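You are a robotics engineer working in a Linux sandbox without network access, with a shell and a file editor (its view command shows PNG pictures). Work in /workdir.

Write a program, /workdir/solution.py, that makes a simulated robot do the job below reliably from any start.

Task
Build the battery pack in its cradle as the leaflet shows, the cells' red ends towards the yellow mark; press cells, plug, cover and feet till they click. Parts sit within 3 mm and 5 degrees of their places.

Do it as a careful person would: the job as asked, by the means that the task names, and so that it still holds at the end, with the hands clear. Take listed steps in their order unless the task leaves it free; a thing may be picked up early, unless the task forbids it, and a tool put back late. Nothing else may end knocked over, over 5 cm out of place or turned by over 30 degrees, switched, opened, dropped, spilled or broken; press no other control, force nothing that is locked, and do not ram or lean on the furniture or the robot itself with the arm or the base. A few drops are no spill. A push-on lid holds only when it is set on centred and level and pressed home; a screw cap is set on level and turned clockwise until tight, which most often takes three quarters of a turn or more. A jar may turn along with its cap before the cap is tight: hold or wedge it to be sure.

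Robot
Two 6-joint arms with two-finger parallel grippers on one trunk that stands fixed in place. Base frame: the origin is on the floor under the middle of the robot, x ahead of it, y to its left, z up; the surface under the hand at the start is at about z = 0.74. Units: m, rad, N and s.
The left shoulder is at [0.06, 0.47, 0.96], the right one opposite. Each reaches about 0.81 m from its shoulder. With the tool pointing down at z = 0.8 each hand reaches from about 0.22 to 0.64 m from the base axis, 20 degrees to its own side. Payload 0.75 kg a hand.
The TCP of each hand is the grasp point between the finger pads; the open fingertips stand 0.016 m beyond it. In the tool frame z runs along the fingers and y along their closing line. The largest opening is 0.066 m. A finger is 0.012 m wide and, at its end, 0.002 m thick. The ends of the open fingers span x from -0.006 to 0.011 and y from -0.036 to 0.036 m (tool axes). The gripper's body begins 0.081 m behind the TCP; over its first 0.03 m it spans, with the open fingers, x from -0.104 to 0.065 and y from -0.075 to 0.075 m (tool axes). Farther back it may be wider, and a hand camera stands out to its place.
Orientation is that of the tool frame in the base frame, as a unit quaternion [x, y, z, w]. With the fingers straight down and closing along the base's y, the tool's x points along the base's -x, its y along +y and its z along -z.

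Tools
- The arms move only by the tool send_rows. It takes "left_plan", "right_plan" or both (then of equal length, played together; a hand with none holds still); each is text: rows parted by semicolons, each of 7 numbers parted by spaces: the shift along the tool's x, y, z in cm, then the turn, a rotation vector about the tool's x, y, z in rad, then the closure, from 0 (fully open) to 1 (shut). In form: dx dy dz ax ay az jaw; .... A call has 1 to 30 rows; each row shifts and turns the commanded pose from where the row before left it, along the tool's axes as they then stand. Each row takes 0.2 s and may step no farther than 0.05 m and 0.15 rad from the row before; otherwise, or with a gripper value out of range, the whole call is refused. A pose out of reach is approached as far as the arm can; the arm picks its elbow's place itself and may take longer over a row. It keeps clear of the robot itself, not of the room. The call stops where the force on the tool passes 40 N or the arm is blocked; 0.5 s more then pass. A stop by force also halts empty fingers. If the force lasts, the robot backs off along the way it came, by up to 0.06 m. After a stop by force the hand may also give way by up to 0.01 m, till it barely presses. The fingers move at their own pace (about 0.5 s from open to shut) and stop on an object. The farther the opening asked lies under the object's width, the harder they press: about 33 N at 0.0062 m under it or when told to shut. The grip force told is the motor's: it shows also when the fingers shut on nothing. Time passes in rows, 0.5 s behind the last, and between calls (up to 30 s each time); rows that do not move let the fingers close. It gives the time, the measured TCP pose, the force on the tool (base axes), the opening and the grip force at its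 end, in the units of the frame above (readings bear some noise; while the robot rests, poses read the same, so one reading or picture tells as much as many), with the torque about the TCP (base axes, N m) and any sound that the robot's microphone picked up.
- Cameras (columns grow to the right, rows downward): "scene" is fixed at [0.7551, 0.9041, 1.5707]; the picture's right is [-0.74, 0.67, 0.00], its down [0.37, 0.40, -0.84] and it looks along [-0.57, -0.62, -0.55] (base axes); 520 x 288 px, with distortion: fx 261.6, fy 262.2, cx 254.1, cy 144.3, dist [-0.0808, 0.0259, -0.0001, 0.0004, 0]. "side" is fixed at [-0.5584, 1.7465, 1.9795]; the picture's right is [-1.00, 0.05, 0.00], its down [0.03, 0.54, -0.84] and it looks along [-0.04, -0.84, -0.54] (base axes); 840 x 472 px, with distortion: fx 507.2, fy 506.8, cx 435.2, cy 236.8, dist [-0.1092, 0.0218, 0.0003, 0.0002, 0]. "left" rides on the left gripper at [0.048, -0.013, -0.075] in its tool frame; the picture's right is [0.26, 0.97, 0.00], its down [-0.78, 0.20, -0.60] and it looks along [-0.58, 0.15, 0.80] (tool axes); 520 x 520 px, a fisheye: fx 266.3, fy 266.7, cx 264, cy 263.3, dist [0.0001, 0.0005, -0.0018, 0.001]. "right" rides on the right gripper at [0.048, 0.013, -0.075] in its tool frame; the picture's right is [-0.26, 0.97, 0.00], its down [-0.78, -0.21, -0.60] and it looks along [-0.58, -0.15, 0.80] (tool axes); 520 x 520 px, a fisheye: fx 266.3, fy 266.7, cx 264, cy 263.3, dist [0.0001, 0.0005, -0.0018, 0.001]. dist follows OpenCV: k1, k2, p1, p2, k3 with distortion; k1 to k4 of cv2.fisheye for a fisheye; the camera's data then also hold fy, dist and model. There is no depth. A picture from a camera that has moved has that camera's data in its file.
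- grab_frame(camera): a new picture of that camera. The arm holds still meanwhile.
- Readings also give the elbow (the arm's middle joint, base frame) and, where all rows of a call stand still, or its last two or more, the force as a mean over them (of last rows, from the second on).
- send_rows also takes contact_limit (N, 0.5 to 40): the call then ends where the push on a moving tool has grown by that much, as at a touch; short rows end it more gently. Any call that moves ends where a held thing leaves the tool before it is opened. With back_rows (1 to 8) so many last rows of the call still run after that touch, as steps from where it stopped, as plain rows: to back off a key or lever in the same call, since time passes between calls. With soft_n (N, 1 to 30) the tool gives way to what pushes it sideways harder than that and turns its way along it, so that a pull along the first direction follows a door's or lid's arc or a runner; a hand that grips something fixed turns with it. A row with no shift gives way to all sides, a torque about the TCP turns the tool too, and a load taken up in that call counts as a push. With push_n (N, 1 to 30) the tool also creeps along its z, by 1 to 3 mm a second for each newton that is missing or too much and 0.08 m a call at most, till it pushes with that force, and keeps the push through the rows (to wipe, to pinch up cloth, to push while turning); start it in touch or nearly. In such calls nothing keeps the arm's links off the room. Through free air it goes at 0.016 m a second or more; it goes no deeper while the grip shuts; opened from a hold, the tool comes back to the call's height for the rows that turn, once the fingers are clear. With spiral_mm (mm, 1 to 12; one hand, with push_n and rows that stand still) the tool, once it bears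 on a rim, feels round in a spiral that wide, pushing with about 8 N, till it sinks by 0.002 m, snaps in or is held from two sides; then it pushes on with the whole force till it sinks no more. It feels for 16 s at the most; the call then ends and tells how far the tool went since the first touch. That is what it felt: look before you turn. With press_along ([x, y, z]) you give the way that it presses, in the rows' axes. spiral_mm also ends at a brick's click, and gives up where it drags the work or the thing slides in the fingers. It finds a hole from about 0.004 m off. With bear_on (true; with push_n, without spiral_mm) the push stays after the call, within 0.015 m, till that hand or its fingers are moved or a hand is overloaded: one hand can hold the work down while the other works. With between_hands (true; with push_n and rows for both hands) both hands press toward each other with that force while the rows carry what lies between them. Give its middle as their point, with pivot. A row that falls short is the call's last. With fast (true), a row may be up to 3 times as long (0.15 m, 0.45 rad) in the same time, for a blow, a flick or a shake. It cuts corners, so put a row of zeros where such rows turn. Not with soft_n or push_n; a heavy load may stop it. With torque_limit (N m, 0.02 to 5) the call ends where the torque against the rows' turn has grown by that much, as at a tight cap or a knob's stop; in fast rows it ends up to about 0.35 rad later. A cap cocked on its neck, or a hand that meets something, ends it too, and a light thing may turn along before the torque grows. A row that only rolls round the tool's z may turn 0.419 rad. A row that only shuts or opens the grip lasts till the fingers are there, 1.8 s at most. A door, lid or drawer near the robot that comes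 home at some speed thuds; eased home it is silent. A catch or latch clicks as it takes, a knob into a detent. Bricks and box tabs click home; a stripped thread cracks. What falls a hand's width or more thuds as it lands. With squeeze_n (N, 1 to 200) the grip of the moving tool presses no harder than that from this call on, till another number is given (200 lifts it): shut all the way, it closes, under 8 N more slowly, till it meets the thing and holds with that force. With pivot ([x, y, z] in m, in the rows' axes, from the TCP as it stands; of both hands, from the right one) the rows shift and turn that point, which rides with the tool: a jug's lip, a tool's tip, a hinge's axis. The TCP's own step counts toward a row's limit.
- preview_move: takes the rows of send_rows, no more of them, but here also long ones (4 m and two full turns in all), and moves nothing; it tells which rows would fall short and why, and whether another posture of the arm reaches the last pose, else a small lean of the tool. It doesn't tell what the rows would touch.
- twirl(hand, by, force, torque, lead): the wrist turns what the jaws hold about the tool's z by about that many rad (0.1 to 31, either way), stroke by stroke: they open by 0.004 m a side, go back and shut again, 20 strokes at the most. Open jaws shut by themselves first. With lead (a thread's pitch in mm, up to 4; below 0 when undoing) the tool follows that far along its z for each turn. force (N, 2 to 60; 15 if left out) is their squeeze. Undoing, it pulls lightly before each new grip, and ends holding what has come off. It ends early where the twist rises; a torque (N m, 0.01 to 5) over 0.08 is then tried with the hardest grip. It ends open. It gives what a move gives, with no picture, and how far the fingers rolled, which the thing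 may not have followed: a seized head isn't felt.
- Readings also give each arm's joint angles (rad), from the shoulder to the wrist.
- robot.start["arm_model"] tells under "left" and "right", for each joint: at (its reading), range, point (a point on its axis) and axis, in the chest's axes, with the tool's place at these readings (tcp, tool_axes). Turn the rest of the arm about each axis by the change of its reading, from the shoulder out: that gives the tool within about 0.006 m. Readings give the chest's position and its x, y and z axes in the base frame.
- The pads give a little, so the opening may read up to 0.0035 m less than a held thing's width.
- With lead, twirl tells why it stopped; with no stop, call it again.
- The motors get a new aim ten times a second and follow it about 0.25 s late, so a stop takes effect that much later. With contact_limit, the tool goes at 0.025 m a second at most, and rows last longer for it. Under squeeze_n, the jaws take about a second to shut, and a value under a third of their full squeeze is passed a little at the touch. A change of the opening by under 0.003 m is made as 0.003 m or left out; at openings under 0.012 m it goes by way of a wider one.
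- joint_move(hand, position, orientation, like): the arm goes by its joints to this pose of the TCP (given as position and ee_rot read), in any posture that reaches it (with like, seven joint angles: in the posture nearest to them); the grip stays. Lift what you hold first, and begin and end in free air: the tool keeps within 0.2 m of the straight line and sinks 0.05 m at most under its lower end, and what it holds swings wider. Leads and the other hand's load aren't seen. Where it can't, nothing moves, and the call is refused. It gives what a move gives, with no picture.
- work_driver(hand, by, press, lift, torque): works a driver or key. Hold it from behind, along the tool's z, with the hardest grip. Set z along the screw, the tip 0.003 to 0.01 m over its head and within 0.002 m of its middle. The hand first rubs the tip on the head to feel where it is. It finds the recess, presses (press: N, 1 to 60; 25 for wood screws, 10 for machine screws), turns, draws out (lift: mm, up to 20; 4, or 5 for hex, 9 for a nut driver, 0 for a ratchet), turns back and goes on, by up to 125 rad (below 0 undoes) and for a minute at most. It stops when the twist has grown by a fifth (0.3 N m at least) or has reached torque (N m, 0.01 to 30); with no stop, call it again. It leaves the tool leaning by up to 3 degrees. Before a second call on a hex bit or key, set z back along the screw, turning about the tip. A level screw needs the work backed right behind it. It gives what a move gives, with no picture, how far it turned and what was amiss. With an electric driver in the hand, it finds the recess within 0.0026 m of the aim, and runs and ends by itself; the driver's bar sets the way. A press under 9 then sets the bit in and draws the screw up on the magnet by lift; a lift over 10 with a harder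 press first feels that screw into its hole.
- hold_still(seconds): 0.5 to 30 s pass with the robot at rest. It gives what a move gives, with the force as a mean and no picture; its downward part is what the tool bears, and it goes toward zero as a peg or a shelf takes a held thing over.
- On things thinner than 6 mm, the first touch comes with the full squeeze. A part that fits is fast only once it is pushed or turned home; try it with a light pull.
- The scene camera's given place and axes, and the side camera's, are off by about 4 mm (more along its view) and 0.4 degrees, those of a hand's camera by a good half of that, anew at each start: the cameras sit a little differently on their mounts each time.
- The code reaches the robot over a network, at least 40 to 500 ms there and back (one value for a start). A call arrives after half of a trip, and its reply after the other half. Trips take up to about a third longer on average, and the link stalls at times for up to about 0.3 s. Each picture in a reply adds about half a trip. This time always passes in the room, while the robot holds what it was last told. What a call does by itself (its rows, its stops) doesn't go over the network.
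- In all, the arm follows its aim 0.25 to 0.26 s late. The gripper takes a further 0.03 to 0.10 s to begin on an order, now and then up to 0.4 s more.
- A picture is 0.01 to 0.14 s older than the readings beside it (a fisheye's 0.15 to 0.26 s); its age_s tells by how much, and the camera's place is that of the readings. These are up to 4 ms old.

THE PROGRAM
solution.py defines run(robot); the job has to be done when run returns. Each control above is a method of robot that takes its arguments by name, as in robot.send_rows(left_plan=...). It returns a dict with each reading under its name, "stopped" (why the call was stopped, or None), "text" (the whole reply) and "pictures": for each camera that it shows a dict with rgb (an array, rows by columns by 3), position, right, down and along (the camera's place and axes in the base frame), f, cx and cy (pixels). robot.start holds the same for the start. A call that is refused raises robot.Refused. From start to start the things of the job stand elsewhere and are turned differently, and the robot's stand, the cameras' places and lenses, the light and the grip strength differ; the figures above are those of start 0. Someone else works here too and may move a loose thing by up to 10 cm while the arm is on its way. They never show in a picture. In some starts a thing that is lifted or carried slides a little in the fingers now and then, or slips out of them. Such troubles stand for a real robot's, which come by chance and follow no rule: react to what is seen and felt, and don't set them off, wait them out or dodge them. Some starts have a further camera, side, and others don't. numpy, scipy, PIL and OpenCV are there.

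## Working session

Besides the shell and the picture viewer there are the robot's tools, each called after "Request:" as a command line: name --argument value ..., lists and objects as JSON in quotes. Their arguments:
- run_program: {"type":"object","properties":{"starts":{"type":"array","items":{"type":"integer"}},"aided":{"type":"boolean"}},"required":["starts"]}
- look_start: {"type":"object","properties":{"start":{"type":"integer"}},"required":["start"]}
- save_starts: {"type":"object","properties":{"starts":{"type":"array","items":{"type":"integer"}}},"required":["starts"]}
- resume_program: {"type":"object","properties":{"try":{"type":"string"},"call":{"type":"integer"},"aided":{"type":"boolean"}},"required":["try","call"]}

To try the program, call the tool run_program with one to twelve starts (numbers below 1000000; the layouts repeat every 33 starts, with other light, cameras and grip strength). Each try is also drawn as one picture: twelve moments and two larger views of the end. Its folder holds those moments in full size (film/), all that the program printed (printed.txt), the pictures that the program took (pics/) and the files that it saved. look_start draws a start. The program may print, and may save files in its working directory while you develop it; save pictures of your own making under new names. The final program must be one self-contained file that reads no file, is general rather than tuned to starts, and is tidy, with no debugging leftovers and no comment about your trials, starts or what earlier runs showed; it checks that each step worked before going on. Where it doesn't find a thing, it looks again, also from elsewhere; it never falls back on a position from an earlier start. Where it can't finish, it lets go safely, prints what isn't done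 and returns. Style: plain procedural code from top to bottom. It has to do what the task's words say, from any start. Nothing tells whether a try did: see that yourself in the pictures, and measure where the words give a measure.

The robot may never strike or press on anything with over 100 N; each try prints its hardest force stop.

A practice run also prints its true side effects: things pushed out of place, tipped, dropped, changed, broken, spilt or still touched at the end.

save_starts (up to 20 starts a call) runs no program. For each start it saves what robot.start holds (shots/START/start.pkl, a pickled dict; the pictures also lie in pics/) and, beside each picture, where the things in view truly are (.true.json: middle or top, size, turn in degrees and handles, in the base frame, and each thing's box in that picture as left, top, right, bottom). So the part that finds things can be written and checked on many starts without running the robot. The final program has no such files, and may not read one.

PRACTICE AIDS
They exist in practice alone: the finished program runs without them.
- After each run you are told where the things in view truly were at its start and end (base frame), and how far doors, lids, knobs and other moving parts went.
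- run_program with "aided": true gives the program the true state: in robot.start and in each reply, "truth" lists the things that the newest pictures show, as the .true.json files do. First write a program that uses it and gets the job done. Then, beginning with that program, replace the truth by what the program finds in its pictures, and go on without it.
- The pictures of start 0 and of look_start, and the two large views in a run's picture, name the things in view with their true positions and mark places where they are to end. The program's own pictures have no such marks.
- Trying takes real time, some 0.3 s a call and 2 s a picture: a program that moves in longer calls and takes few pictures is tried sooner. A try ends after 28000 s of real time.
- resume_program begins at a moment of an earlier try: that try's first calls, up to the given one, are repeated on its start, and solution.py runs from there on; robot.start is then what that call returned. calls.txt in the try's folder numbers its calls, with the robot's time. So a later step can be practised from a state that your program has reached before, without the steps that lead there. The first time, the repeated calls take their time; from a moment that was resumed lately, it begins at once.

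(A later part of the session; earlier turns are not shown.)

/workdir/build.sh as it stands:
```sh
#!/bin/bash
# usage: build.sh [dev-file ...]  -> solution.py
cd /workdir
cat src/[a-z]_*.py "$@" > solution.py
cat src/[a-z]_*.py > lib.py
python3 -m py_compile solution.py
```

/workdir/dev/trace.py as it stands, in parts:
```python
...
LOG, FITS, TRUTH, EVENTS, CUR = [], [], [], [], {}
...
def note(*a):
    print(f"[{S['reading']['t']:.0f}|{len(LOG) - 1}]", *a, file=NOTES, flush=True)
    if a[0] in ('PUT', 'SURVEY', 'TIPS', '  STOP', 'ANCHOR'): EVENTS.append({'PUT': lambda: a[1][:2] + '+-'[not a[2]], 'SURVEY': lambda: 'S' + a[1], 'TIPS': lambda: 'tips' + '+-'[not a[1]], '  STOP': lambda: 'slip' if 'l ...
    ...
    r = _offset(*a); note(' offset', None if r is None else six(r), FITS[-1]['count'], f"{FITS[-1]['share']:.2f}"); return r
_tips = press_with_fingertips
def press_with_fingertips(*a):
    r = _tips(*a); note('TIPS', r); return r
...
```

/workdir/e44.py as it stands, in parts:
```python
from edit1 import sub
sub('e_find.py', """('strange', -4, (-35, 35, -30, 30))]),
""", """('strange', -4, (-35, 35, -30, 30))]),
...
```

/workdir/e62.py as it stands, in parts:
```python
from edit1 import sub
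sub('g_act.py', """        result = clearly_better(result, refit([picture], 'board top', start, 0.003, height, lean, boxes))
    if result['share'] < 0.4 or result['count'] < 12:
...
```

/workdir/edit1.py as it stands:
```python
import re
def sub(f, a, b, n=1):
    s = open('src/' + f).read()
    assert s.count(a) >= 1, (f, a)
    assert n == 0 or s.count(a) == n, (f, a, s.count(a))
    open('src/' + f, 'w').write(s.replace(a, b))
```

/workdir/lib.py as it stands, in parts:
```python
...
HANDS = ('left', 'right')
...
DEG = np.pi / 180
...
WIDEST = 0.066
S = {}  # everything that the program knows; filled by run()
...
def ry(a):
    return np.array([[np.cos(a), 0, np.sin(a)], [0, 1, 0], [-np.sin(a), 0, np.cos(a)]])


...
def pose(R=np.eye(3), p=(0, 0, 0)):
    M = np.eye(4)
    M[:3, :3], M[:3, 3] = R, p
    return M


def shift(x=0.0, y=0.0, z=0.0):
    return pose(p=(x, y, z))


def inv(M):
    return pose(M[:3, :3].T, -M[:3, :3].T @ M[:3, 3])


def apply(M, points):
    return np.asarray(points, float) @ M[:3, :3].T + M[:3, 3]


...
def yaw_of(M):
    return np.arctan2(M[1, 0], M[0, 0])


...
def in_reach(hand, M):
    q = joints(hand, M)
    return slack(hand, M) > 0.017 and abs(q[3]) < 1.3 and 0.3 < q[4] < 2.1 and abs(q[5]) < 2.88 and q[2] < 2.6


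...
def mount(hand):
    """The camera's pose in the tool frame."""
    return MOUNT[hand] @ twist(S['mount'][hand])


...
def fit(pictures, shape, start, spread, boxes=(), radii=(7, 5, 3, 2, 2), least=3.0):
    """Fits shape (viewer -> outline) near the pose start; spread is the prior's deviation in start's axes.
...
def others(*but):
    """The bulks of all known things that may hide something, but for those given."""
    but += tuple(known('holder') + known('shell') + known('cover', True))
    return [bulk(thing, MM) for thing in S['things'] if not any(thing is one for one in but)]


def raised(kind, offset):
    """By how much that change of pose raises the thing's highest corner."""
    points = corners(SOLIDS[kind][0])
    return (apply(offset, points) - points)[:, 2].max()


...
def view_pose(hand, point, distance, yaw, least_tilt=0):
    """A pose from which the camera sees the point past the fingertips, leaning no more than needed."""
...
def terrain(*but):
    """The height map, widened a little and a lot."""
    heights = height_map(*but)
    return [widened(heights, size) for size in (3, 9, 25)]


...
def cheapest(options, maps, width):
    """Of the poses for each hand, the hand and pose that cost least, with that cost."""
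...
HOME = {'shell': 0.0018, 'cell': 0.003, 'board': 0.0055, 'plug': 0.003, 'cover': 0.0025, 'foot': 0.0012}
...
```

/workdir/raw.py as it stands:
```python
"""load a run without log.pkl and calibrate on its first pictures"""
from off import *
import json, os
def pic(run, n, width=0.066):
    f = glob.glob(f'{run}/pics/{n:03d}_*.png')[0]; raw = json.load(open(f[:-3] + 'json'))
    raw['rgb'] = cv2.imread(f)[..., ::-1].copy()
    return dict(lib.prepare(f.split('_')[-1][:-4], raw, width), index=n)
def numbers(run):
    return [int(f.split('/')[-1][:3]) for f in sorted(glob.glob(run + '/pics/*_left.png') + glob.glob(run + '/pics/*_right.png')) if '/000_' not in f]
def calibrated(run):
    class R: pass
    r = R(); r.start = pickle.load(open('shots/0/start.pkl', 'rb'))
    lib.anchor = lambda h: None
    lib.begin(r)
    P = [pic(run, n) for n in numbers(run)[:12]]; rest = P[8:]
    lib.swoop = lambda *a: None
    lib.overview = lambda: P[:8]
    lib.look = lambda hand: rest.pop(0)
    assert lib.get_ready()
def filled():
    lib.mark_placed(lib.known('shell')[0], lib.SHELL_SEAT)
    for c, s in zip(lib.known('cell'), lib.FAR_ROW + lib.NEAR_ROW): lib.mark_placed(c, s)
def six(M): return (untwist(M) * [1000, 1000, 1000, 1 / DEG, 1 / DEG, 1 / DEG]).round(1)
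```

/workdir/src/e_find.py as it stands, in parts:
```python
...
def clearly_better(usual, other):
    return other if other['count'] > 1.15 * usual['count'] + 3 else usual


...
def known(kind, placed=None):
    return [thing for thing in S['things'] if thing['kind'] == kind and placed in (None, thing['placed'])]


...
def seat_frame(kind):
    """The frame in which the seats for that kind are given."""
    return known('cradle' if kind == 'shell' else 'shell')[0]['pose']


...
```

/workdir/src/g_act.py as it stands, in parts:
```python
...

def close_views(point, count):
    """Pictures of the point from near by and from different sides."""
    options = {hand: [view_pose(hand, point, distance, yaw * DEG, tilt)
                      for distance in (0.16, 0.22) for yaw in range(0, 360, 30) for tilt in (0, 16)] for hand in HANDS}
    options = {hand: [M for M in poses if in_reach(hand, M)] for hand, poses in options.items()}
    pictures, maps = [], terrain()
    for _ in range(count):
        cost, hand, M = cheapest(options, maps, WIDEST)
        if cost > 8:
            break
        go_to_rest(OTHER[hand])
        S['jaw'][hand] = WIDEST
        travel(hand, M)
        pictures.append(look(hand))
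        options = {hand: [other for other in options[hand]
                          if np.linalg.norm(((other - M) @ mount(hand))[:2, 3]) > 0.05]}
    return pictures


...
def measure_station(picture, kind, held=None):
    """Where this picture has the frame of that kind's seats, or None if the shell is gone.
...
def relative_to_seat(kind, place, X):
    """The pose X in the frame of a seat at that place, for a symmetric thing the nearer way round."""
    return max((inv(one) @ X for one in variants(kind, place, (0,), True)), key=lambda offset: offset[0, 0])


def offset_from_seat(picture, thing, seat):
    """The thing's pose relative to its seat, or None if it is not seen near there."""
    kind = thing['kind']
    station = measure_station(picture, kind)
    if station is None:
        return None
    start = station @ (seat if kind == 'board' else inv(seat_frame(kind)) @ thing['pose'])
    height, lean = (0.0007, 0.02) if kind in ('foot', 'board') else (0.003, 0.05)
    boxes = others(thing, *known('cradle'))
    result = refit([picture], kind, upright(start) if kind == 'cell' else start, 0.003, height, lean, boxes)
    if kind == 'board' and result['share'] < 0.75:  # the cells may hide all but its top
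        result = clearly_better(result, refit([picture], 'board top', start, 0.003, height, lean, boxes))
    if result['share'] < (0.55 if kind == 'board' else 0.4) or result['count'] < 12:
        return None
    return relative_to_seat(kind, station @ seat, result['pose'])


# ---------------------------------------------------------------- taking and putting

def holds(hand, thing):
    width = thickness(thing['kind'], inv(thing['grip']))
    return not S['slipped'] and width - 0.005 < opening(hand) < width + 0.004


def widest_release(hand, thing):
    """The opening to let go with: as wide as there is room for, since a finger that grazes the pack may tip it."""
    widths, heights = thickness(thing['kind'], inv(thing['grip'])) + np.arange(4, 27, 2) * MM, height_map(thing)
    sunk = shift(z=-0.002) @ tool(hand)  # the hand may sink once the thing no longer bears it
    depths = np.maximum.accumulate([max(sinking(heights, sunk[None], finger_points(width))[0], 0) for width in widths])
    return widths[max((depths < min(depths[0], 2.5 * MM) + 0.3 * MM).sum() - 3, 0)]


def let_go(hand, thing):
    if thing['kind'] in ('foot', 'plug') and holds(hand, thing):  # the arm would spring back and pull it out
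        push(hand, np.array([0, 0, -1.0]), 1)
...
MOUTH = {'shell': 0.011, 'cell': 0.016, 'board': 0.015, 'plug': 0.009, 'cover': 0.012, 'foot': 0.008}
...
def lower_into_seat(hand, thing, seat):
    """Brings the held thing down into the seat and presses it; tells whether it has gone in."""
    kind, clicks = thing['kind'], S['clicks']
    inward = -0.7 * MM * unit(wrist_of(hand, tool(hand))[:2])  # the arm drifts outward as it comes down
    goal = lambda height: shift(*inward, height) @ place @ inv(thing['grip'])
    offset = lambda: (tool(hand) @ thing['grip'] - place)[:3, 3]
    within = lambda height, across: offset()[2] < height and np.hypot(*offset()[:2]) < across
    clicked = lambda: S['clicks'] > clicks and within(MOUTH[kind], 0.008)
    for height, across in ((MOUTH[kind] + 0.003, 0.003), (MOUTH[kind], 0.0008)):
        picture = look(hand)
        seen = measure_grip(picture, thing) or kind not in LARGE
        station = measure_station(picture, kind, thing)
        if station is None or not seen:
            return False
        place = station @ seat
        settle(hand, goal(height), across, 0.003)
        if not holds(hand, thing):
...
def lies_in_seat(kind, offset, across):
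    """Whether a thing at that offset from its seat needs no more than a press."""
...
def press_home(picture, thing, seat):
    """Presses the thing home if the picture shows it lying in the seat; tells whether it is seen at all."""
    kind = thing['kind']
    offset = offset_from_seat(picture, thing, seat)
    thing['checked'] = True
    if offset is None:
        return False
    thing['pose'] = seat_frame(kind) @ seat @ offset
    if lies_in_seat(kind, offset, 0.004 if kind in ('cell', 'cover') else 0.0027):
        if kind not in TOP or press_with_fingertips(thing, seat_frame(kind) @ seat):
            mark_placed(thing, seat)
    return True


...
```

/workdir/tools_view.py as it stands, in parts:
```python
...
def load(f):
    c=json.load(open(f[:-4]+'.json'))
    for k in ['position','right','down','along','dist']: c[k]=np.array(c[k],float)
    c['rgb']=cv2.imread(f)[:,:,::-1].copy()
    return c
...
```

```bash
cd /workdir; grep -n "plug" runs/048_start257/notes.txt | head; awk '/PLAN plug/{f=1} f' runs/048_start257/notes.txt | head -70 | cut -c1-190
```

```text
218:[542|96] PLAN plug right spot cost 6.1 lean 28 43 from [ 338.7 -226.   747.5] to [ 345.  -180.   752.7]
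230:[579|103] PLAN plug right seat0 cost 1.0 lean 23 24 from [ 348.4 -179.2  750.6] to [493.6  -7.7 759.2]
254:[616|109] PUT plug False
257:[684|125] CLOSELY plug 1
259:[739|139] CLOSELY plug 1
261:[795|153] CLOSELY plug 1
263:[851|167] CLOSELY plug 1
265:[908|181] CLOSELY plug 1
267:[968|195] CLOSELY plug 1
269:[1025|209] CLOSELY plug 1
[542|96] PLAN plug right spot cost 6.1 lean 28 43 from [ 338.7 -226.   747.5] to [ 345.  -180.   752.7]
[551|97]  track True [ 2.   0.1  0.2  0.5 -0.   0.5] 98 1.00
[553|97]  settle [-0.6 -0.6 -1.1] [-0.2 -0.  -0.2]
[553|98]  track True [-0.2 -0.1  0.2 -0.1  0.   0.5] 98 1.00
[554|98]  settle [0.4 0.9 0.4] [ 0.2 -0.1 -0. ]
[555|98]  settle [1.2 1.2 0.4] [ 0.2  0.1 -0. ]
[558|99]  grip True [ 0.   0.1 -0.2  0.4  0.   0.5] [(55, 0.93), (52, 0.87), (53, 0.88), (55, 0.93), (55, 0.93)] w 39.3
[558|99] TAKE True [-6.6 -0.   2.9 -1.1 -0.1 -4. ]
[564|100]  grip True [-0.  -0.   0.1  0.  -0.1  0. ] [(58, 0.98), (53, 0.88), (53, 0.88), (59, 0.98), (57, 0.95)] w 39.3
[569|100]  jaw 62.0 62.1
[572|101]  track True [ 2.5  1.4  0.3 -0.  -0.7 -1.4] 88 0.90
[579|103] INSPECT True [array([ 0., -0.,  1.])]
[579|103] PLAN plug right seat0 cost 1.0 lean 23 24 from [ 348.4 -179.2  750.6] to [493.6  -7.7 759.2]
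[585|104]  track True [-0.9 -0.4 -0.2 -0.  -0.  -0.5] 66 0.92
[587|104]  settle [ 1.  -1.   0.4] [-0.3  0.1  0.2]
[587|105]  track True [ 0.3  0.4 -0.1 -0.  -0.   0.3] 66 0.92
[590|105]  settle [ 0.2 -0.9  0.1] [-0.1  0.   0.1]
[592|105]  settle [1.  1.8 0.6] [ 0.2 -0.4 -0.1]
[594|106]  grip True [-1.5 -0.1 -8.8 -0.1  1.8  0.1] [(41, 0.84), (42, 0.86), (42, 0.86), (71, 0.92), (42, 0.86)] w 39.1
[594|106] TAKE True [-5.3  0.1  6.4  3.3  0.1  4.4]
[600|107]  grip True [ 0.1  0.  -0.1  0.   0.1  0.2] [(54, 0.7), (69, 0.9), (69, 0.9), (53, 0.7), (68, 0.88)] w 39.1
[600|107]  station [-0.6 -1.3  0.1 -0.  -0.   0.2] play [ 0.  -0.2  0. ] [(96, 0.99), (86, 0.98)]
[601|107]  settle [-0.9 -0.5 -1.2] [-0.   0.4 -0. ]
[601|108]  grip True [ 0.   0.  -0.  -0.  -0.3 -0.1] [(23, 0.3), (43, 0.84), (42, 0.82), (60, 0.79), (69, 0.9)] w 39.1
[601|108]  station [-0.4 -1.1  0.3 -0.   0.   0.1] play [ 0. -0.  0.] [(90, 1.0), (78, 0.97)]
[603|108]  settle [-0.3  0.7  2.4] [ 0.2 -0.3  0.3]
[606|108]   push 3 [0.2 1.  4.6] 3.6
[608|108]   push 8 [ 2.7 -1.3 -2.6] 8.3
[609|108]   push 14 [ 2.8 -1.2 -2.8] 17.0
[610|108]   push 20 [ 2.6 -1.  -3. ] 26.5
[610|108] LOWER True clicks 0
[612|108]   push 1.0 [ 2.3 -1.2 -2.6] 3.3
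[613|108]  jaw 62.0 62.1
[616|109]  station [ 0.1 -0.8  0.1 -0.  -0.   0.1] play [ 0.4  0.1 -0. ] [(113, 0.88), (103, 0.98)]
[616|109]  offset [-0.6 -2.8 -2.2  0.1  0.5 -0.1] 35 0.49
[616|109] HOME True False
[616|109] PUT plug False
[626|111] INSPECT False []
[646|119] SURVEY 1116102
[684|125] CLOSELY plug 1
[701|133] SURVEY 1116102
[739|139] CLOSELY plug 1
[757|147] SURVEY 1116102
[795|153] CLOSELY plug 1
[812|161] SURVEY 1116102
[851|167] CLOSELY plug 1
[869|175] SURVEY 1116101
[908|181] CLOSELY plug 1
[926|189] SURVEY 1116102
[968|195] CLOSELY plug 1
[985|203] SURVEY 1116102
[1025|209] CLOSELY plug 1
[1042|217] SURVEY 1116101
[1081|223] CLOSELY plug 1
[1099|231] SURVEY 1116102
[1138|237] CLOSELY plug 1
[1156|245] SURVEY 1116102
[1194|251] CLOSELY plug 1
[1212|259] SURVEY 1116101
```

```bash
cd /workdir; cat > tplug9.py <<'E'
import glob, re
n = 0
for f in sorted(glob.glob('runs/0[3-4]*/notes.txt')):
    L = open(f).read().split('\n'); kind = None
    for i, l in enumerate(L):
        m = re.search(r'PLAN (\w+)', l)
        if m: kind = m[1]
        if kind == 'plug' and ' LOWER ' in l:
            n += 1
            if 'clicks 0' in l:
                nxt = [x.split('] ', 1)[1] for x in L[i + 1:i + 22] if re.search('TIPS|HOME|PUT|LOWER', x)][:3]
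                print(f[5:-10], l.split('] ')[1], '|', [x.split('] ', 1)[1].strip() for x in L[max(0, i - 3):i] if 'push' in x][-1:], nxt)
print(n)
E
python3 tplug9.py | cut -c1-210
```

```text
030_start101 LOWER False clicks 0 | ['push 8 [-0.4  2.   6.3] 14.7'] ['LOWER True clicks 1', 'PUT plug True']
034_start144 LOWER True clicks 0 | ['push 20 [-0.5  0.6  1.5] 30.4'] ['TIPS True', 'HOME True True', 'PUT plug True']
035_start155 LOWER True clicks 0 | ['push 20 [ 1.3  0.9 -0.4] 25.3'] ['TIPS True', 'HOME True True', 'PUT plug True']
039_start171 LOWER True clicks 0 | ['push 20 [-1.6  0.7 -0.7] 25.7'] ['TIPS True', 'HOME True True', 'PUT plug True']
039_start182 LOWER True clicks 0 | ['push 20 [ 1.1  0.6 -0.9] 24.2'] ['TIPS True', 'HOME True True', 'PUT plug True']
039_start186 LOWER False clicks 0 | ['push 8 [-5.   8.6  5.7] 16.4'] ['LOWER True clicks 1', 'PUT plug True']
039_start191 LOWER False clicks 0 | ['push 8 [-2.3  4.6  6. ] 15.3'] ['LOWER True clicks 1', 'PUT plug True']
041_start172 LOWER True clicks 0 | ['push 20 [-0.1 -0.6 -0.3] 27.1'] ['TIPS True', 'HOME True True', 'PUT plug True']
041_start177 LOWER True clicks 0 | ['push 20 [ 0.3 -0.2 -2.2] 26.6'] ['TIPS True', 'HOME True True', 'PUT plug True']
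041_start181 LOWER True clicks 0 | ['push 20 [ 2.6  1.  -0.4] 26.6'] ['TIPS True', 'HOME True True', 'PUT plug True']
042_start188 LOWER False clicks 0 | ['push 8 [-1.7 -0.4  6.3] 13.4'] ['LOWER True clicks 0']
042_start188 LOWER True clicks 0 | ['push 20 [1.7 1.6 0.7] 28.0'] ['TIPS True', 'HOME True True', 'PUT plug True']
042_start189 LOWER True clicks 0 | ['push 20 [-1.1 -0.5  1.9] 26.3'] []
042_start198 LOWER True clicks 0 | ['push 20 [-0.4  1.1 -0.3] 27.4'] ['TIPS True', 'HOME True True', 'PUT plug True']
043_start203 LOWER True clicks 0 | ['push 20 [-0.  -0.1  0.2] 26.7'] ['TIPS True', 'HOME True True', 'PUT plug True']
044_start213 LOWER True clicks 0 | ['push 20 [ 1.7 -0.7  0.4] 24.9'] ['TIPS True', 'HOME True True', 'PUT plug True']
048_start254 LOWER True clicks 0 | ['push 20 [-0.2  1.8  0.5] 27.7'] ['TIPS True', 'HOME True True', 'PUT plug True']
048_start257 LOWER True clicks 0 | ['push 20 [ 2.6 -1.  -3. ] 26.5'] ['HOME True False', 'PUT plug False']
048_start258 LOWER False clicks 0 | ['push 8 [-3.9 10.7 10.1] 15.5'] ['LOWER True clicks 1', 'PUT plug True']
109
```

```bash
cd /workdir; cp -r src bak/src_048; cat > e63.py <<'E'
from edit1 import sub
sub('e_find.py', '''    return other if other['count'] > 1.15 * usual['count'] + 3 else usual
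''', '''    return other if other['count'] > 1.15 * usual['count'] + 3 and other['share'] > usual['share'] + 0.1 else usual
''')
sub('g_act.py', '''def close_views(point, count):
    """Pictures of the point from near by and from different sides."""
    options = {hand: [view_pose(hand, point, distance, yaw * DEG, tilt)
                      for distance in (0.16, 0.22) for yaw in range(0, 360, 30) for tilt in (0, 16)] for hand in HANDS}
    options = {hand: [M for M in poses if in_reach(hand, M)] for hand, poses in options.items()}
''', '''def close_views(point, count, tilts=(0, 16), suits=lambda sight: True):
    """Pictures of the point from near by and from different sides, along such lines of sight as suit."""
    options = {hand: [view_pose(hand, point, distance, yaw * DEG, tilt)
                      for distance in (0.16, 0.22) for yaw in range(0, 360, 30) for tilt in tilts] for hand in HANDS}
    options = {hand: [M for M in poses if in_reach(hand, M) and suits(point - (M @ mount(hand))[:3, 3])]
               for hand, poses in options.items()}
''')
sub('g_act.py', '''    return relative_to_seat(kind, station @ seat, result['pose'])

''', '''    return relative_to_seat(kind, station @ seat, result['pose'])


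def board_from_side(board, seat):
    """The board's pose relative to its seat as seen from the side, where a raised end shows, or else None."""
    place = seat_frame('board') @ seat
    aslant = lambda sight: 0.3 < abs(sight @ place[:3, 1] / sight[2]) < 0.55
    for picture in close_views(apply(place, (0, 0, 0.018)), 1, (0, 16, 28), aslant):
        station = measure_station(picture, 'board')
        if station is None:
            break
        starts = [station @ seat @ shift(z=0.062 * abs(lean)) @ pose(ry(lean)) for lean in (0, 0.073, -0.073)]
        spread, boxes = [0.002, 0.0004, 0.004, 0.001, 0.08, 0.004], others(board, *known('cradle'))
        result = max((fit([picture], board_top_shape, X, spread, boxes, (5, 3, 2, 2)) for X in starts),
                     key=lambda result: result['count'])
        if result['share'] > 0.45 and result['count'] > 30:
            return inv(starts[0]) @ result['pose']
    return None

''')
sub('g_act.py', '''    offset = offset_from_seat(picture, thing, seat)
    thing['checked'] = True
''', '''    offset = offset_from_seat(picture, thing, seat)
    if kind == 'board' and offset is not None and lies_in_seat(kind, offset, 0.0027):
        from_side = board_from_side(thing, seat)
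        offset = from_side if from_side is not None and raised(kind, from_side) > 0.0048 else offset
    thing['checked'] = True
''')
sub('g_act.py', '''    within = lambda height, across: offset()[2] < height and np.hypot(*offset()[:2]) < across
    clicked = lambda: S['clicks'] > clicks and within(MOUTH[kind], 0.008)
''', '''    floor = lambda: -0.0015 if kind == 'plug' and S['clicks'] == clicks else -1  # lower still, it is beside its socket
    within = lambda height, across: floor() < offset()[2] < height and np.hypot(*offset()[:2]) < across
    clicked = lambda: S['clicks'] > clicks and within(MOUTH[kind], 0.008)
''')
E
./py e63.py; ./build.sh; cat > tside2.py <<'E'
from off import *
import time
seen = {}
for f in sorted(glob.glob('runs/0[34]*/log.pkl'))[::-1]:
    k = int(f.split('start')[1].split('/')[0]) % 33
    if k in seen: continue
    d = pickle.load(open(f, 'rb'))
    ps = [p for p in d['pics'] if any(t['kind'] == 'board' and t['placed'] for t in p.get('things', []))]
    if not ps: continue
    seen[k] = 1
    S.clear(); S.update(d['S']); S['things'] = [dict(t) for t in ps[0]['things']]
    place = lib.seat_frame('board') @ lib.BOARD_SEAT; point = apply(place, (0, 0, 0.018))
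    maps = lib.terrain(); out = []
    for tilts in ((0, 16), (0, 16, 28)):
        options = {hand: [lib.view_pose(hand, point, distance, yaw * DEG, tilt) for distance in (0.16, 0.22) for yaw in range(0, 360, 30) for tilt in tilts] for hand in HANDS}
        aslant = lambda sight: 0.3 < abs(sight @ place[:3, 1] / sight[2]) < 0.55
        options = {hand: [M for M in poses if lib.in_reach(hand, M) and aslant(point - (M @ lib.mount(hand))[:3, 3])] for hand, poses in options.items()}
        cost, hand, M = lib.cheapest(options, maps, WIDEST)
        out.append(f"{sum(map(len, options.values())):3d} {cost:4.1f} {hand} {(apply(inv(place), (M @ lib.mount(hand))[:3, 3]) * 1000).round() if hand else ''}")
    print(k, (place[:2, 3] * 1000).round(), round(lib.yaw_of(place) / DEG), ' | '.join(out))
E
timeout 280 ./py tside2.py
```

```text
30 [545. -38.] -90  32  0.2 right [  5. -57. 167.] |  48  0.2 right [  5. -57. 167.]
29 [489.  57.] -90  30  0.0 left [ -9. -50. 172.] |  46  0.0 left [ -9. -50. 172.]
28 [488. 109.] -90  22  0.2 left [ -6. -56. 169.] |  37  0.2 left [ -6. -56. 169.]
27 [544. 109.] -90  27  0.0 left [ -6. -51. 175.] |  42  0.0 left [ -6. -51. 175.]
26 [493. 112.] -90  22  0.2 left [ -6. -56. 170.] |  37  0.2 left [ -6. -56. 170.]
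25 [501. -39.] -90  31  0.1 right [ 17. -53. 168.] |  47  0.1 right [ 17. -53. 168.]
24 [545.  12.] -90  40  0.3 left [-17. -61. 162.] |  58  0.3 left [-17. -61. 162.]
23 [493.  12.] -90  32  0.1 left [-20. -74. 225.] |  48  0.1 left [-20. -74. 225.]
22 [500.   9.] -91  32  0.1 left [ -3. -46. 170.] |  48  0.1 left [ -3. -46. 170.]
21 [495. -46.] -91  27  0.1 right [ 31. -50. 163.] |  45  0.1 right [ 31. -50. 163.]
20 [492. -87.] -90  26  0.2 right [  4. -60. 171.] |  41  0.2 right [  4. -60. 171.]
19 [492. -83.] -89  26  0.2 right [  7. -52. 165.] |  41  0.2 right [  7. -52. 165.]
8 [495.  59.] -90  26  0.2 left [ -7. -51. 169.] |  44  0.2 left [ -7. -51. 169.]
16 [495.   9.] -90  34  0.1 left [ -2. -47. 170.] |  51  0.1 left [ -2. -47. 170.]
5 [495. -90.] -90  26  0.2 right [  5. -53. 170.] |  43  0.2 right [  5. -53. 170.]
18 [543.  14.] -89  36  0.2 left [-12. -75. 223.] |  52  0.2 left [-12. -75. 223.]
17 [501.  59.] -90  33  0.0 left [ -8. -50. 168.] |  49  0.0 left [ -8. -50. 168.]
15 [497. -40.] -90  29  0.1 right [ 16. -53. 168.] |  45  0.1 right [ 16. -53. 168.]
14 [487.  14.] -89  31  0.1 left [-17. -49. 168.] |  50  0.1 left [-17. -49. 168.]
12 [446.  12.] -90  21  0.1 right [ 17. -55. 170.] |  35  0.1 right [ 17. -55. 170.]
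11 [542. -37.] -90  30  0.2 right [  7. -53. 167.] |  44  0.2 right [  7. -53. 167.]
10 [443.  58.] -90  24  0.2 left [-11. -50. 165.] |  42  0.2 left [-11. -50. 165.]
9 [436. 109.] -90  28  0.2 left [ -7. -54. 171.] |  50  0.2 left [ -7. -54. 171.]
7 [496. -50.] -91  31  0.0 right [  7. -47. 174.] |  47  0.0 right [  7. -47. 174.]
6 [490.   5.] -91  29  0.1 left [-22. -73. 226.] |  49  0.1 left [-22. -73. 226.]
4 [494.  59.] -90  29  0.0 left [-10. -48. 176.] |  45  0.0 left [-10. -48. 176.]
3 [538. -99.] -91  25  0.1 right [ 29. -51. 166.] |  41  0.1 right [ 29. -51. 166.]
2 [495.  55.] -91  30  0.0 left [ -8. -49. 170.] |  46  0.0 left [ -8. -49. 170.]
1 [492.  57.] -90  30  0.0 left [ -7. -48. 170.] |  46  0.0 left [ -7. -48. 170.]
0 [491. -86.] -89  26  0.2 right [  6. -59. 171.] |  41  0.2 right [  6. -59. 171.]
32 [499. -46.] -91  35  0.0 right [ 10. -65. 228.] |  53  0.0 right [ 10. -65. 228.]
31 [442. -91.] -90  26  0.2 right [  8. -57. 171.] |  44  0.2 right [  8. -57. 171.]
13 [542. -45.] -90  34  0.2 right [  5. -55. 170.] |  50  0.2 right [  5. -55. 170.]
```

```bash
cd /workdir; timeout 200 ./py tside.py | sed 's/  */ /g' | awk '{print}' | cut -c1-150 | sort -t']' -k2,2g | head -70
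```

```text
start206 115 [189. -99. 136.] -0.72 126 0.94 [ 0.1 -0.1] | 0.32 [10.9 -1.5] | 0.33 [-2. 10.7]
start251 107 [ 81. -202. 292.] -0.69 108 0.51 [ 7.5 -0.7] | 0.54 [ 8. -0.9] | 0.52 [ 7.5 -0.3]
start251 108 [-112. -195. 286.] -0.68 96 0.47 [ 9.3 -1.2] | 0.48 [ 9.4 -0.9] | 0.44 [8.8 0.4]
start224 124 [195. -91. 135.] -0.67 126 0.86 [-1.8 -0.7] | 0.29 [11.4 -2.1] | 0.31 [-3.2 9.2]
start224 141 [199. -84. 132.] -0.63 126 0.90 [-1.6 -0.4] | 0.27 [10.5 -1.9] | 0.29 [-2.9 9.5]
start224 113 [198. -84. 142.] -0.59 126 0.92 [-1.6 -0.3] | 0.94 [-0.5 -0.2] | 0.94 [-1.5 0.2]
start258 105 [242. -80. 145.] -0.55 0 0.00 [ 0. -0.] | 0.00 [8.9 0.1] | 0.00 [0.1 8.9]
start260 120 [225. -66. 136.] -0.49 126 0.97 [-0. -0.2] | 0.97 [ 0.5 -0.2] | 0.96 [0.1 0. ]
start253 85 [263. -58. 126.] -0.46 0 0.00 [ 0. -0.] | 0.00 [8.9 0.1] | 0.00 [0.1 8.9]
start258 125 [ 15. -109. 255.] -0.43 126 0.94 [-0.6 -0.6] | 0.94 [ 0. -0.4] | 0.93 [-0.6 0.2]
start183 93 [ -77. -106. 251.] -0.42 126 0.48 [-3.2 -2.8] | 0.63 [ 1. -2.5] | 0.56 [-3. 2.3]
start257 137 [ 60. -47. 142.] -0.33 126 0.93 [-0.4 -0.5] | 0.94 [ 0.6 -0. ] | 0.34 [-2.8 9.7]
start257 123 [ 60. -45. 140.] -0.32 126 0.93 [-0.6 -0.6] | 0.94 [ 0.5 -0.2] | 0.37 [-2.8 9.9]
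start214 99 [-81. -61. 248.] -0.25 126 0.90 [-0. 1.2] | 0.90 [1.3 1.4] | 0.90 [0.3 1.6]
start188 107 [-75. -57. 247.] -0.23 126 0.87 [-0.3 1.1] | 0.86 [1.1 1.4] | 0.87 [-0. 1.8]
start199 88 [-32. -57. 248.] -0.23 126 0.98 [-0.6 -0.4] | 0.98 [ 0.6 -0.1] | 0.99 [-0.3 0.5]
start239 119 [-28. -57. 254.] -0.23 126 0.78 [1. 0.7] | 0.75 [2. 0.9] | 0.74 [1.2 1.5]
start252 88 [-134. -58. 248.] -0.23 126 0.92 [4.5 2.4] | 0.89 [7.4 2.5] | 0.92 [3.5 5.5]
start257 116 [ 23. -57. 250.] -0.23 126 0.52 [0.2 0.9] | 0.52 [1.1 1.1] | 0.52 [0.5 1.8]
start257 130 [ 19. -57. 253.] -0.22 126 0.50 [0.4 0.5] | 0.51 [1.5 0.9] | 0.51 [0.9 1.6]
start260 94 [-35. -56. 253.] -0.22 126 0.90 [ 0.6 -0. ] | 0.90 [1.9 0.5] | 0.89 [1. 1.3]
start204 99 [-87. -54. 252.] -0.21 126 0.93 [-0.4 0. ] | 0.94 [0.9 0.6] | 0.94 [0.1 1.8]
start257 124 [-44. -31. 148.] -0.21 126 0.98 [0.6 0.9] | 0.98 [1.5 0.9] | 0.98 [0.6 1.1]
start257 138 [-44. -30. 147.] -0.21 126 0.94 [0.8 1.3] | 0.95 [1.8 1.2] | 0.94 [1. 1.5]
start201 91 [ 93. -56. 275.] -0.20 126 0.72 [2.1 0.4] | 0.67 [2.4 1.1] | 0.62 [2.1 2. ]
start204 88 [-84. -50. 249.] -0.20 126 0.97 [-0.7 1.1] | 0.97 [0.7 1.4] | 0.97 [-0.3 1.5]
start251 110 [-178. -50. 249.] -0.20 126 0.77 [ 6.1 -0.5] | 0.73 [12.1 -1. ] | 0.73 [6.9 1.9]
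start257 139 [-58. 29. 148.] 0.20 126 1.00 [2.1 1.3] | 1.00 [3.4 1.4] | 0.97 [2.7 3.9]
start257 125 [-59. 31. 148.] 0.21 126 0.98 [2. 2.1] | 0.98 [3.2 2.2] | 0.98 [2.2 2.3]
start220 88 [143. 42. 139.] 0.30 126 0.94 [1.3 1. ] | 0.94 [1.5 1.4] | 0.94 [1.4 2.1]
start253 78 [141. 46. 126.] 0.36 126 0.98 [0. 1.1] | 0.98 [0.8 1.2] | 0.98 [0.5 1.5]
start260 98 [123. 51. 124.] 0.41 126 0.99 [0.4 1. ] | 1.00 [1.2 1.1] | 1.00 [0.8 1.3]
start194 93 [125. 53. 120.] 0.44 126 0.58 [0.5 0.5] | 0.59 [0.7 0.6] | 0.58 [0.6 0.8]
start204 118 [219. 63. 141.] 0.45 0 0.00 [-0. 0.] | 0.00 [8.9 0.1] | 0.00 [0.1 8.9]
start173 171 [145. 61. 133.] 0.46 126 0.52 [0.7 1. ] | 0.52 [0.9 1.1] | 0.52 [0.8 1.3]
start206 93 [142. 60. 127.] 0.47 126 1.00 [-0.1 0.1] | 1.00 [0.2 0.1] | 1.00 [-0. 0.4]
start219 82 [ 90. 68. 139.] 0.49 126 1.00 [1. 0.6] | 1.00 [1.2 0.7] | 1.00 [1. 0.8]
start252 92 [ 90. 68. 134.] 0.51 126 1.00 [10.1 -2. ] | 1.00 [10.4 -2. ] | 1.00 [10.2 -1.7]
start176 108 [241. 78. 143.] 0.55 21 0.62 [2.1 1. ] | 0.67 [7.2 0.9] | 0.12 [0.3 9.2]
start176 101 [182. 85. 137.] 0.62 126 0.57 [1.1 0.6] | 0.56 [1.2 0.7] | 0.56 [1.2 0.8]
start209 102 [183. 84. 132.] 0.64 126 0.99 [0.2 0.2] | 0.99 [0.7 0.1] | 0.99 [0.3 0.4]
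start210 82 [207. 105. 145.] 0.73 126 0.75 [-2.1 0.9] | 0.71 [1.1 0.1] | 0.69 [-1.8 2.1]
start177 82 [206. 105. 140.] 0.75 126 0.60 [-2.7 0.7] | 0.31 [ 6.4 -2.3] | 0.27 [-4.2 9. ]
```

```bash
cd /workdir; sed -i 's/0.3 < abs/0.38 < abs/; s/< 0.55/< 0.6/' tside2.py; timeout 280 ./py tside2.py
```

```text
30 [545. -38.] -90  26  0.2 right [  5. -57. 167.] |  39  0.2 right [  5. -57. 167.]
29 [489.  57.] -90  19  0.2 left [ -7. -58. 169.] |  38  0.2 left [ -7. -58. 169.]
28 [488. 109.] -90  18  0.2 left [-20. -63. 164.] |  31  0.2 left [-20. -63. 164.]
27 [544. 109.] -90  21  0.1 left [-30. -58. 170.] |  31  0.1 left [-30. -58. 170.]
26 [493. 112.] -90  20  0.2 left [-20. -63. 166.] |  34  0.2 left [-20. -63. 166.]
25 [501. -39.] -90  20  0.2 right [ 24. -61. 164.] |  38  0.2 right [ 24. -61. 164.]
24 [545.  12.] -90  32  0.3 left [-17. -61. 162.] |  48  0.3 left [-17. -61. 162.]
23 [493.  12.] -90  16  0.2 right [ 24. -57. 162.] |  34  0.2 right [ 24. -57. 162.]
22 [500.   9.] -91  17  0.2 right [ 25. -59. 161.] |  33  0.2 right [ 25. -59. 161.]
21 [495. -46.] -91  20  0.2 right [ 23. -58. 162.] |  40  0.2 right [ 23. -58. 162.]
20 [492. -87.] -90  24  0.2 right [  4. -60. 171.] |  39  0.2 right [  4. -60. 171.]
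19 [492. -83.] -89  22  0.2 right [ 20. -60. 161.] |  39  0.2 right [ 20. -60. 161.]
8 [495.  59.] -90  20  0.2 left [-20. -59. 165.] |  37  0.2 left [-20. -59. 165.]
16 [495.   9.] -90  16  0.2 right [ 21. -57. 167.] |  33  0.2 right [ 21. -57. 167.]
5 [495. -90.] -90  20  0.2 right [ 18. -62. 166.] |  33  0.2 right [ 18. -62. 166.]
18 [543.  14.] -89  28  0.3 left [-16. -62. 164.] |  43  0.3 left [-16. -62. 164.]
17 [501.  59.] -90  26  0.2 left [ -6. -58. 166.] |  44  0.2 left [ -6. -58. 166.]
15 [497. -40.] -90  20  0.2 right [ 24. -60. 164.] |  36  0.2 right [ 24. -60. 164.]
14 [487.  14.] -89  15  0.2 right [ 22. -60. 166.] |  36  0.2 right [ 22. -60. 166.]
12 [446.  12.] -90   8  0.2 right [ 25. -61. 167.] |  29  0.2 right [ 25. -61. 167.]
11 [542. -37.] -90  24  0.2 right [ 20. -60. 163.] |  39  0.2 right [ 20. -60. 163.]
10 [443.  58.] -90  14  0.2 right [ 37. -78. 222.] |  34  0.2 right [ 37. -78. 222.]
9 [436. 109.] -90  20  0.2 left [-21. -62. 166.] |  36  0.2 left [-21. -62. 166.]
7 [496. -50.] -91  20  0.2 right [ 22. -62. 167.] |  36  0.2 right [ 22. -62. 167.]
6 [490.   5.] -91  14  0.2 right [ 28. -62. 166.] |  30  0.2 right [ 28. -62. 166.]
4 [494.  59.] -90  20  0.2 left [-24. -64. 169.] |  38  0.2 left [-24. -64. 169.]
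3 [538. -99.] -91  14  0.2 right [ 21. -60. 164.] |  27  0.2 right [ 21. -60. 164.]
2 [495.  55.] -91  21  0.2 left [ -7. -57. 167.] |  39  0.2 left [ -7. -57. 167.]
1 [492.  57.] -90  20  0.2 left [-22. -63. 163.] |  38  0.2 left [-22. -63. 163.]
0 [491. -86.] -89  24  0.2 right [  6. -59. 171.] |  39  0.2 right [  6. -59. 171.]
32 [499. -46.] -91  20  0.2 right [ 22. -62. 164.] |  36  0.2 right [ 22. -62. 164.]
31 [442. -91.] -90  16  0.2 right [ 24. -64. 167.] |  34  0.2 right [ 24. -64. 167.]
13 [542. -45.] -90  28  0.2 right [ 19. -63. 166.] |  41  0.2 right [ 19. -63. 166.]
```

```bash
cd /workdir; cat > e64.py <<'E'
from edit1 import sub
sub('g_act.py', "def close_views(point, count, tilts=(0, 16), suits=lambda sight: True):", "def close_views(point, count, suits=lambda sight: True):")
sub('g_act.py', "for tilt in tilts] for hand in HANDS}", "for tilt in (0, 16)] for hand in HANDS}")
sub('g_act.py', "0.3 < abs(sight @ place[:3, 1] / sight[2]) < 0.55", "0.38 < abs(sight @ place[:3, 1] / sight[2]) < 0.6")
sub('g_act.py', "1, (0, 16, 28), aslant)", "1, aslant)")
E
./py e64.py
python3 - <<'E'
s = open('/workdir/dev/trace.py').read()
s = s.replace("_tips = press_with_fingertips\n", """_side = board_from_side
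def board_from_side(*a):
    r = _side(*a); e = None if r is None else (apply(r, [(-0.062, 0, 0), (0.062, 0, 0)])[:, 2] * 1000).round(1)
    note(' side', e, [(f['count'], round(float(f['share']), 2)) for f in FITS[-3:]]); EVENTS.append('side' + ('?' if r is None else f'{e.max():.1f}')); return r
_tips = press_with_fingertips
""")
open('/workdir/dev/trace.py', 'w').write(s)
E
./build.sh dev/trace.py; grep -n "def lower_into_seat" -A14 src/g_act.py | tail -9; timeout 250 ./py tsmoke.py runs/034_start126 2>&1 | tail -5
```

```text
367-    floor = lambda: -0.0015 if kind == 'plug' and S['clicks'] == clicks else -1  # lower still, it is beside its socket
368-    within = lambda height, across: floor() < offset()[2] < height and np.hypot(*offset()[:2]) < across
369-    clicked = lambda: S['clicks'] > clicks and within(MOUTH[kind], 0.008)
370-    for height, across in ((MOUTH[kind] + 0.003, 0.003), (MOUTH[kind], 0.0008)):
371-        picture = look(hand)
372-        seen = measure_grip(picture, thing) or kind not in LARGE
373-        station = measure_station(picture, kind, thing)
374-        if station is None or not seen:
375-            return False
behind [np.False_, np.False_] []
park cell left 2.0 [-0.22  0.13]
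park cell left 2.9 [ 0.16 -0.09]
park cell left 7.0 [-0.1   0.09]
{'holder': (1, 0), 'shell': (1, 0), 'cover': (1, 0), 'cell': (6, 3), 'board': (1, 0), 'plug': (1, 0), 'foot': (2, 0)}
```

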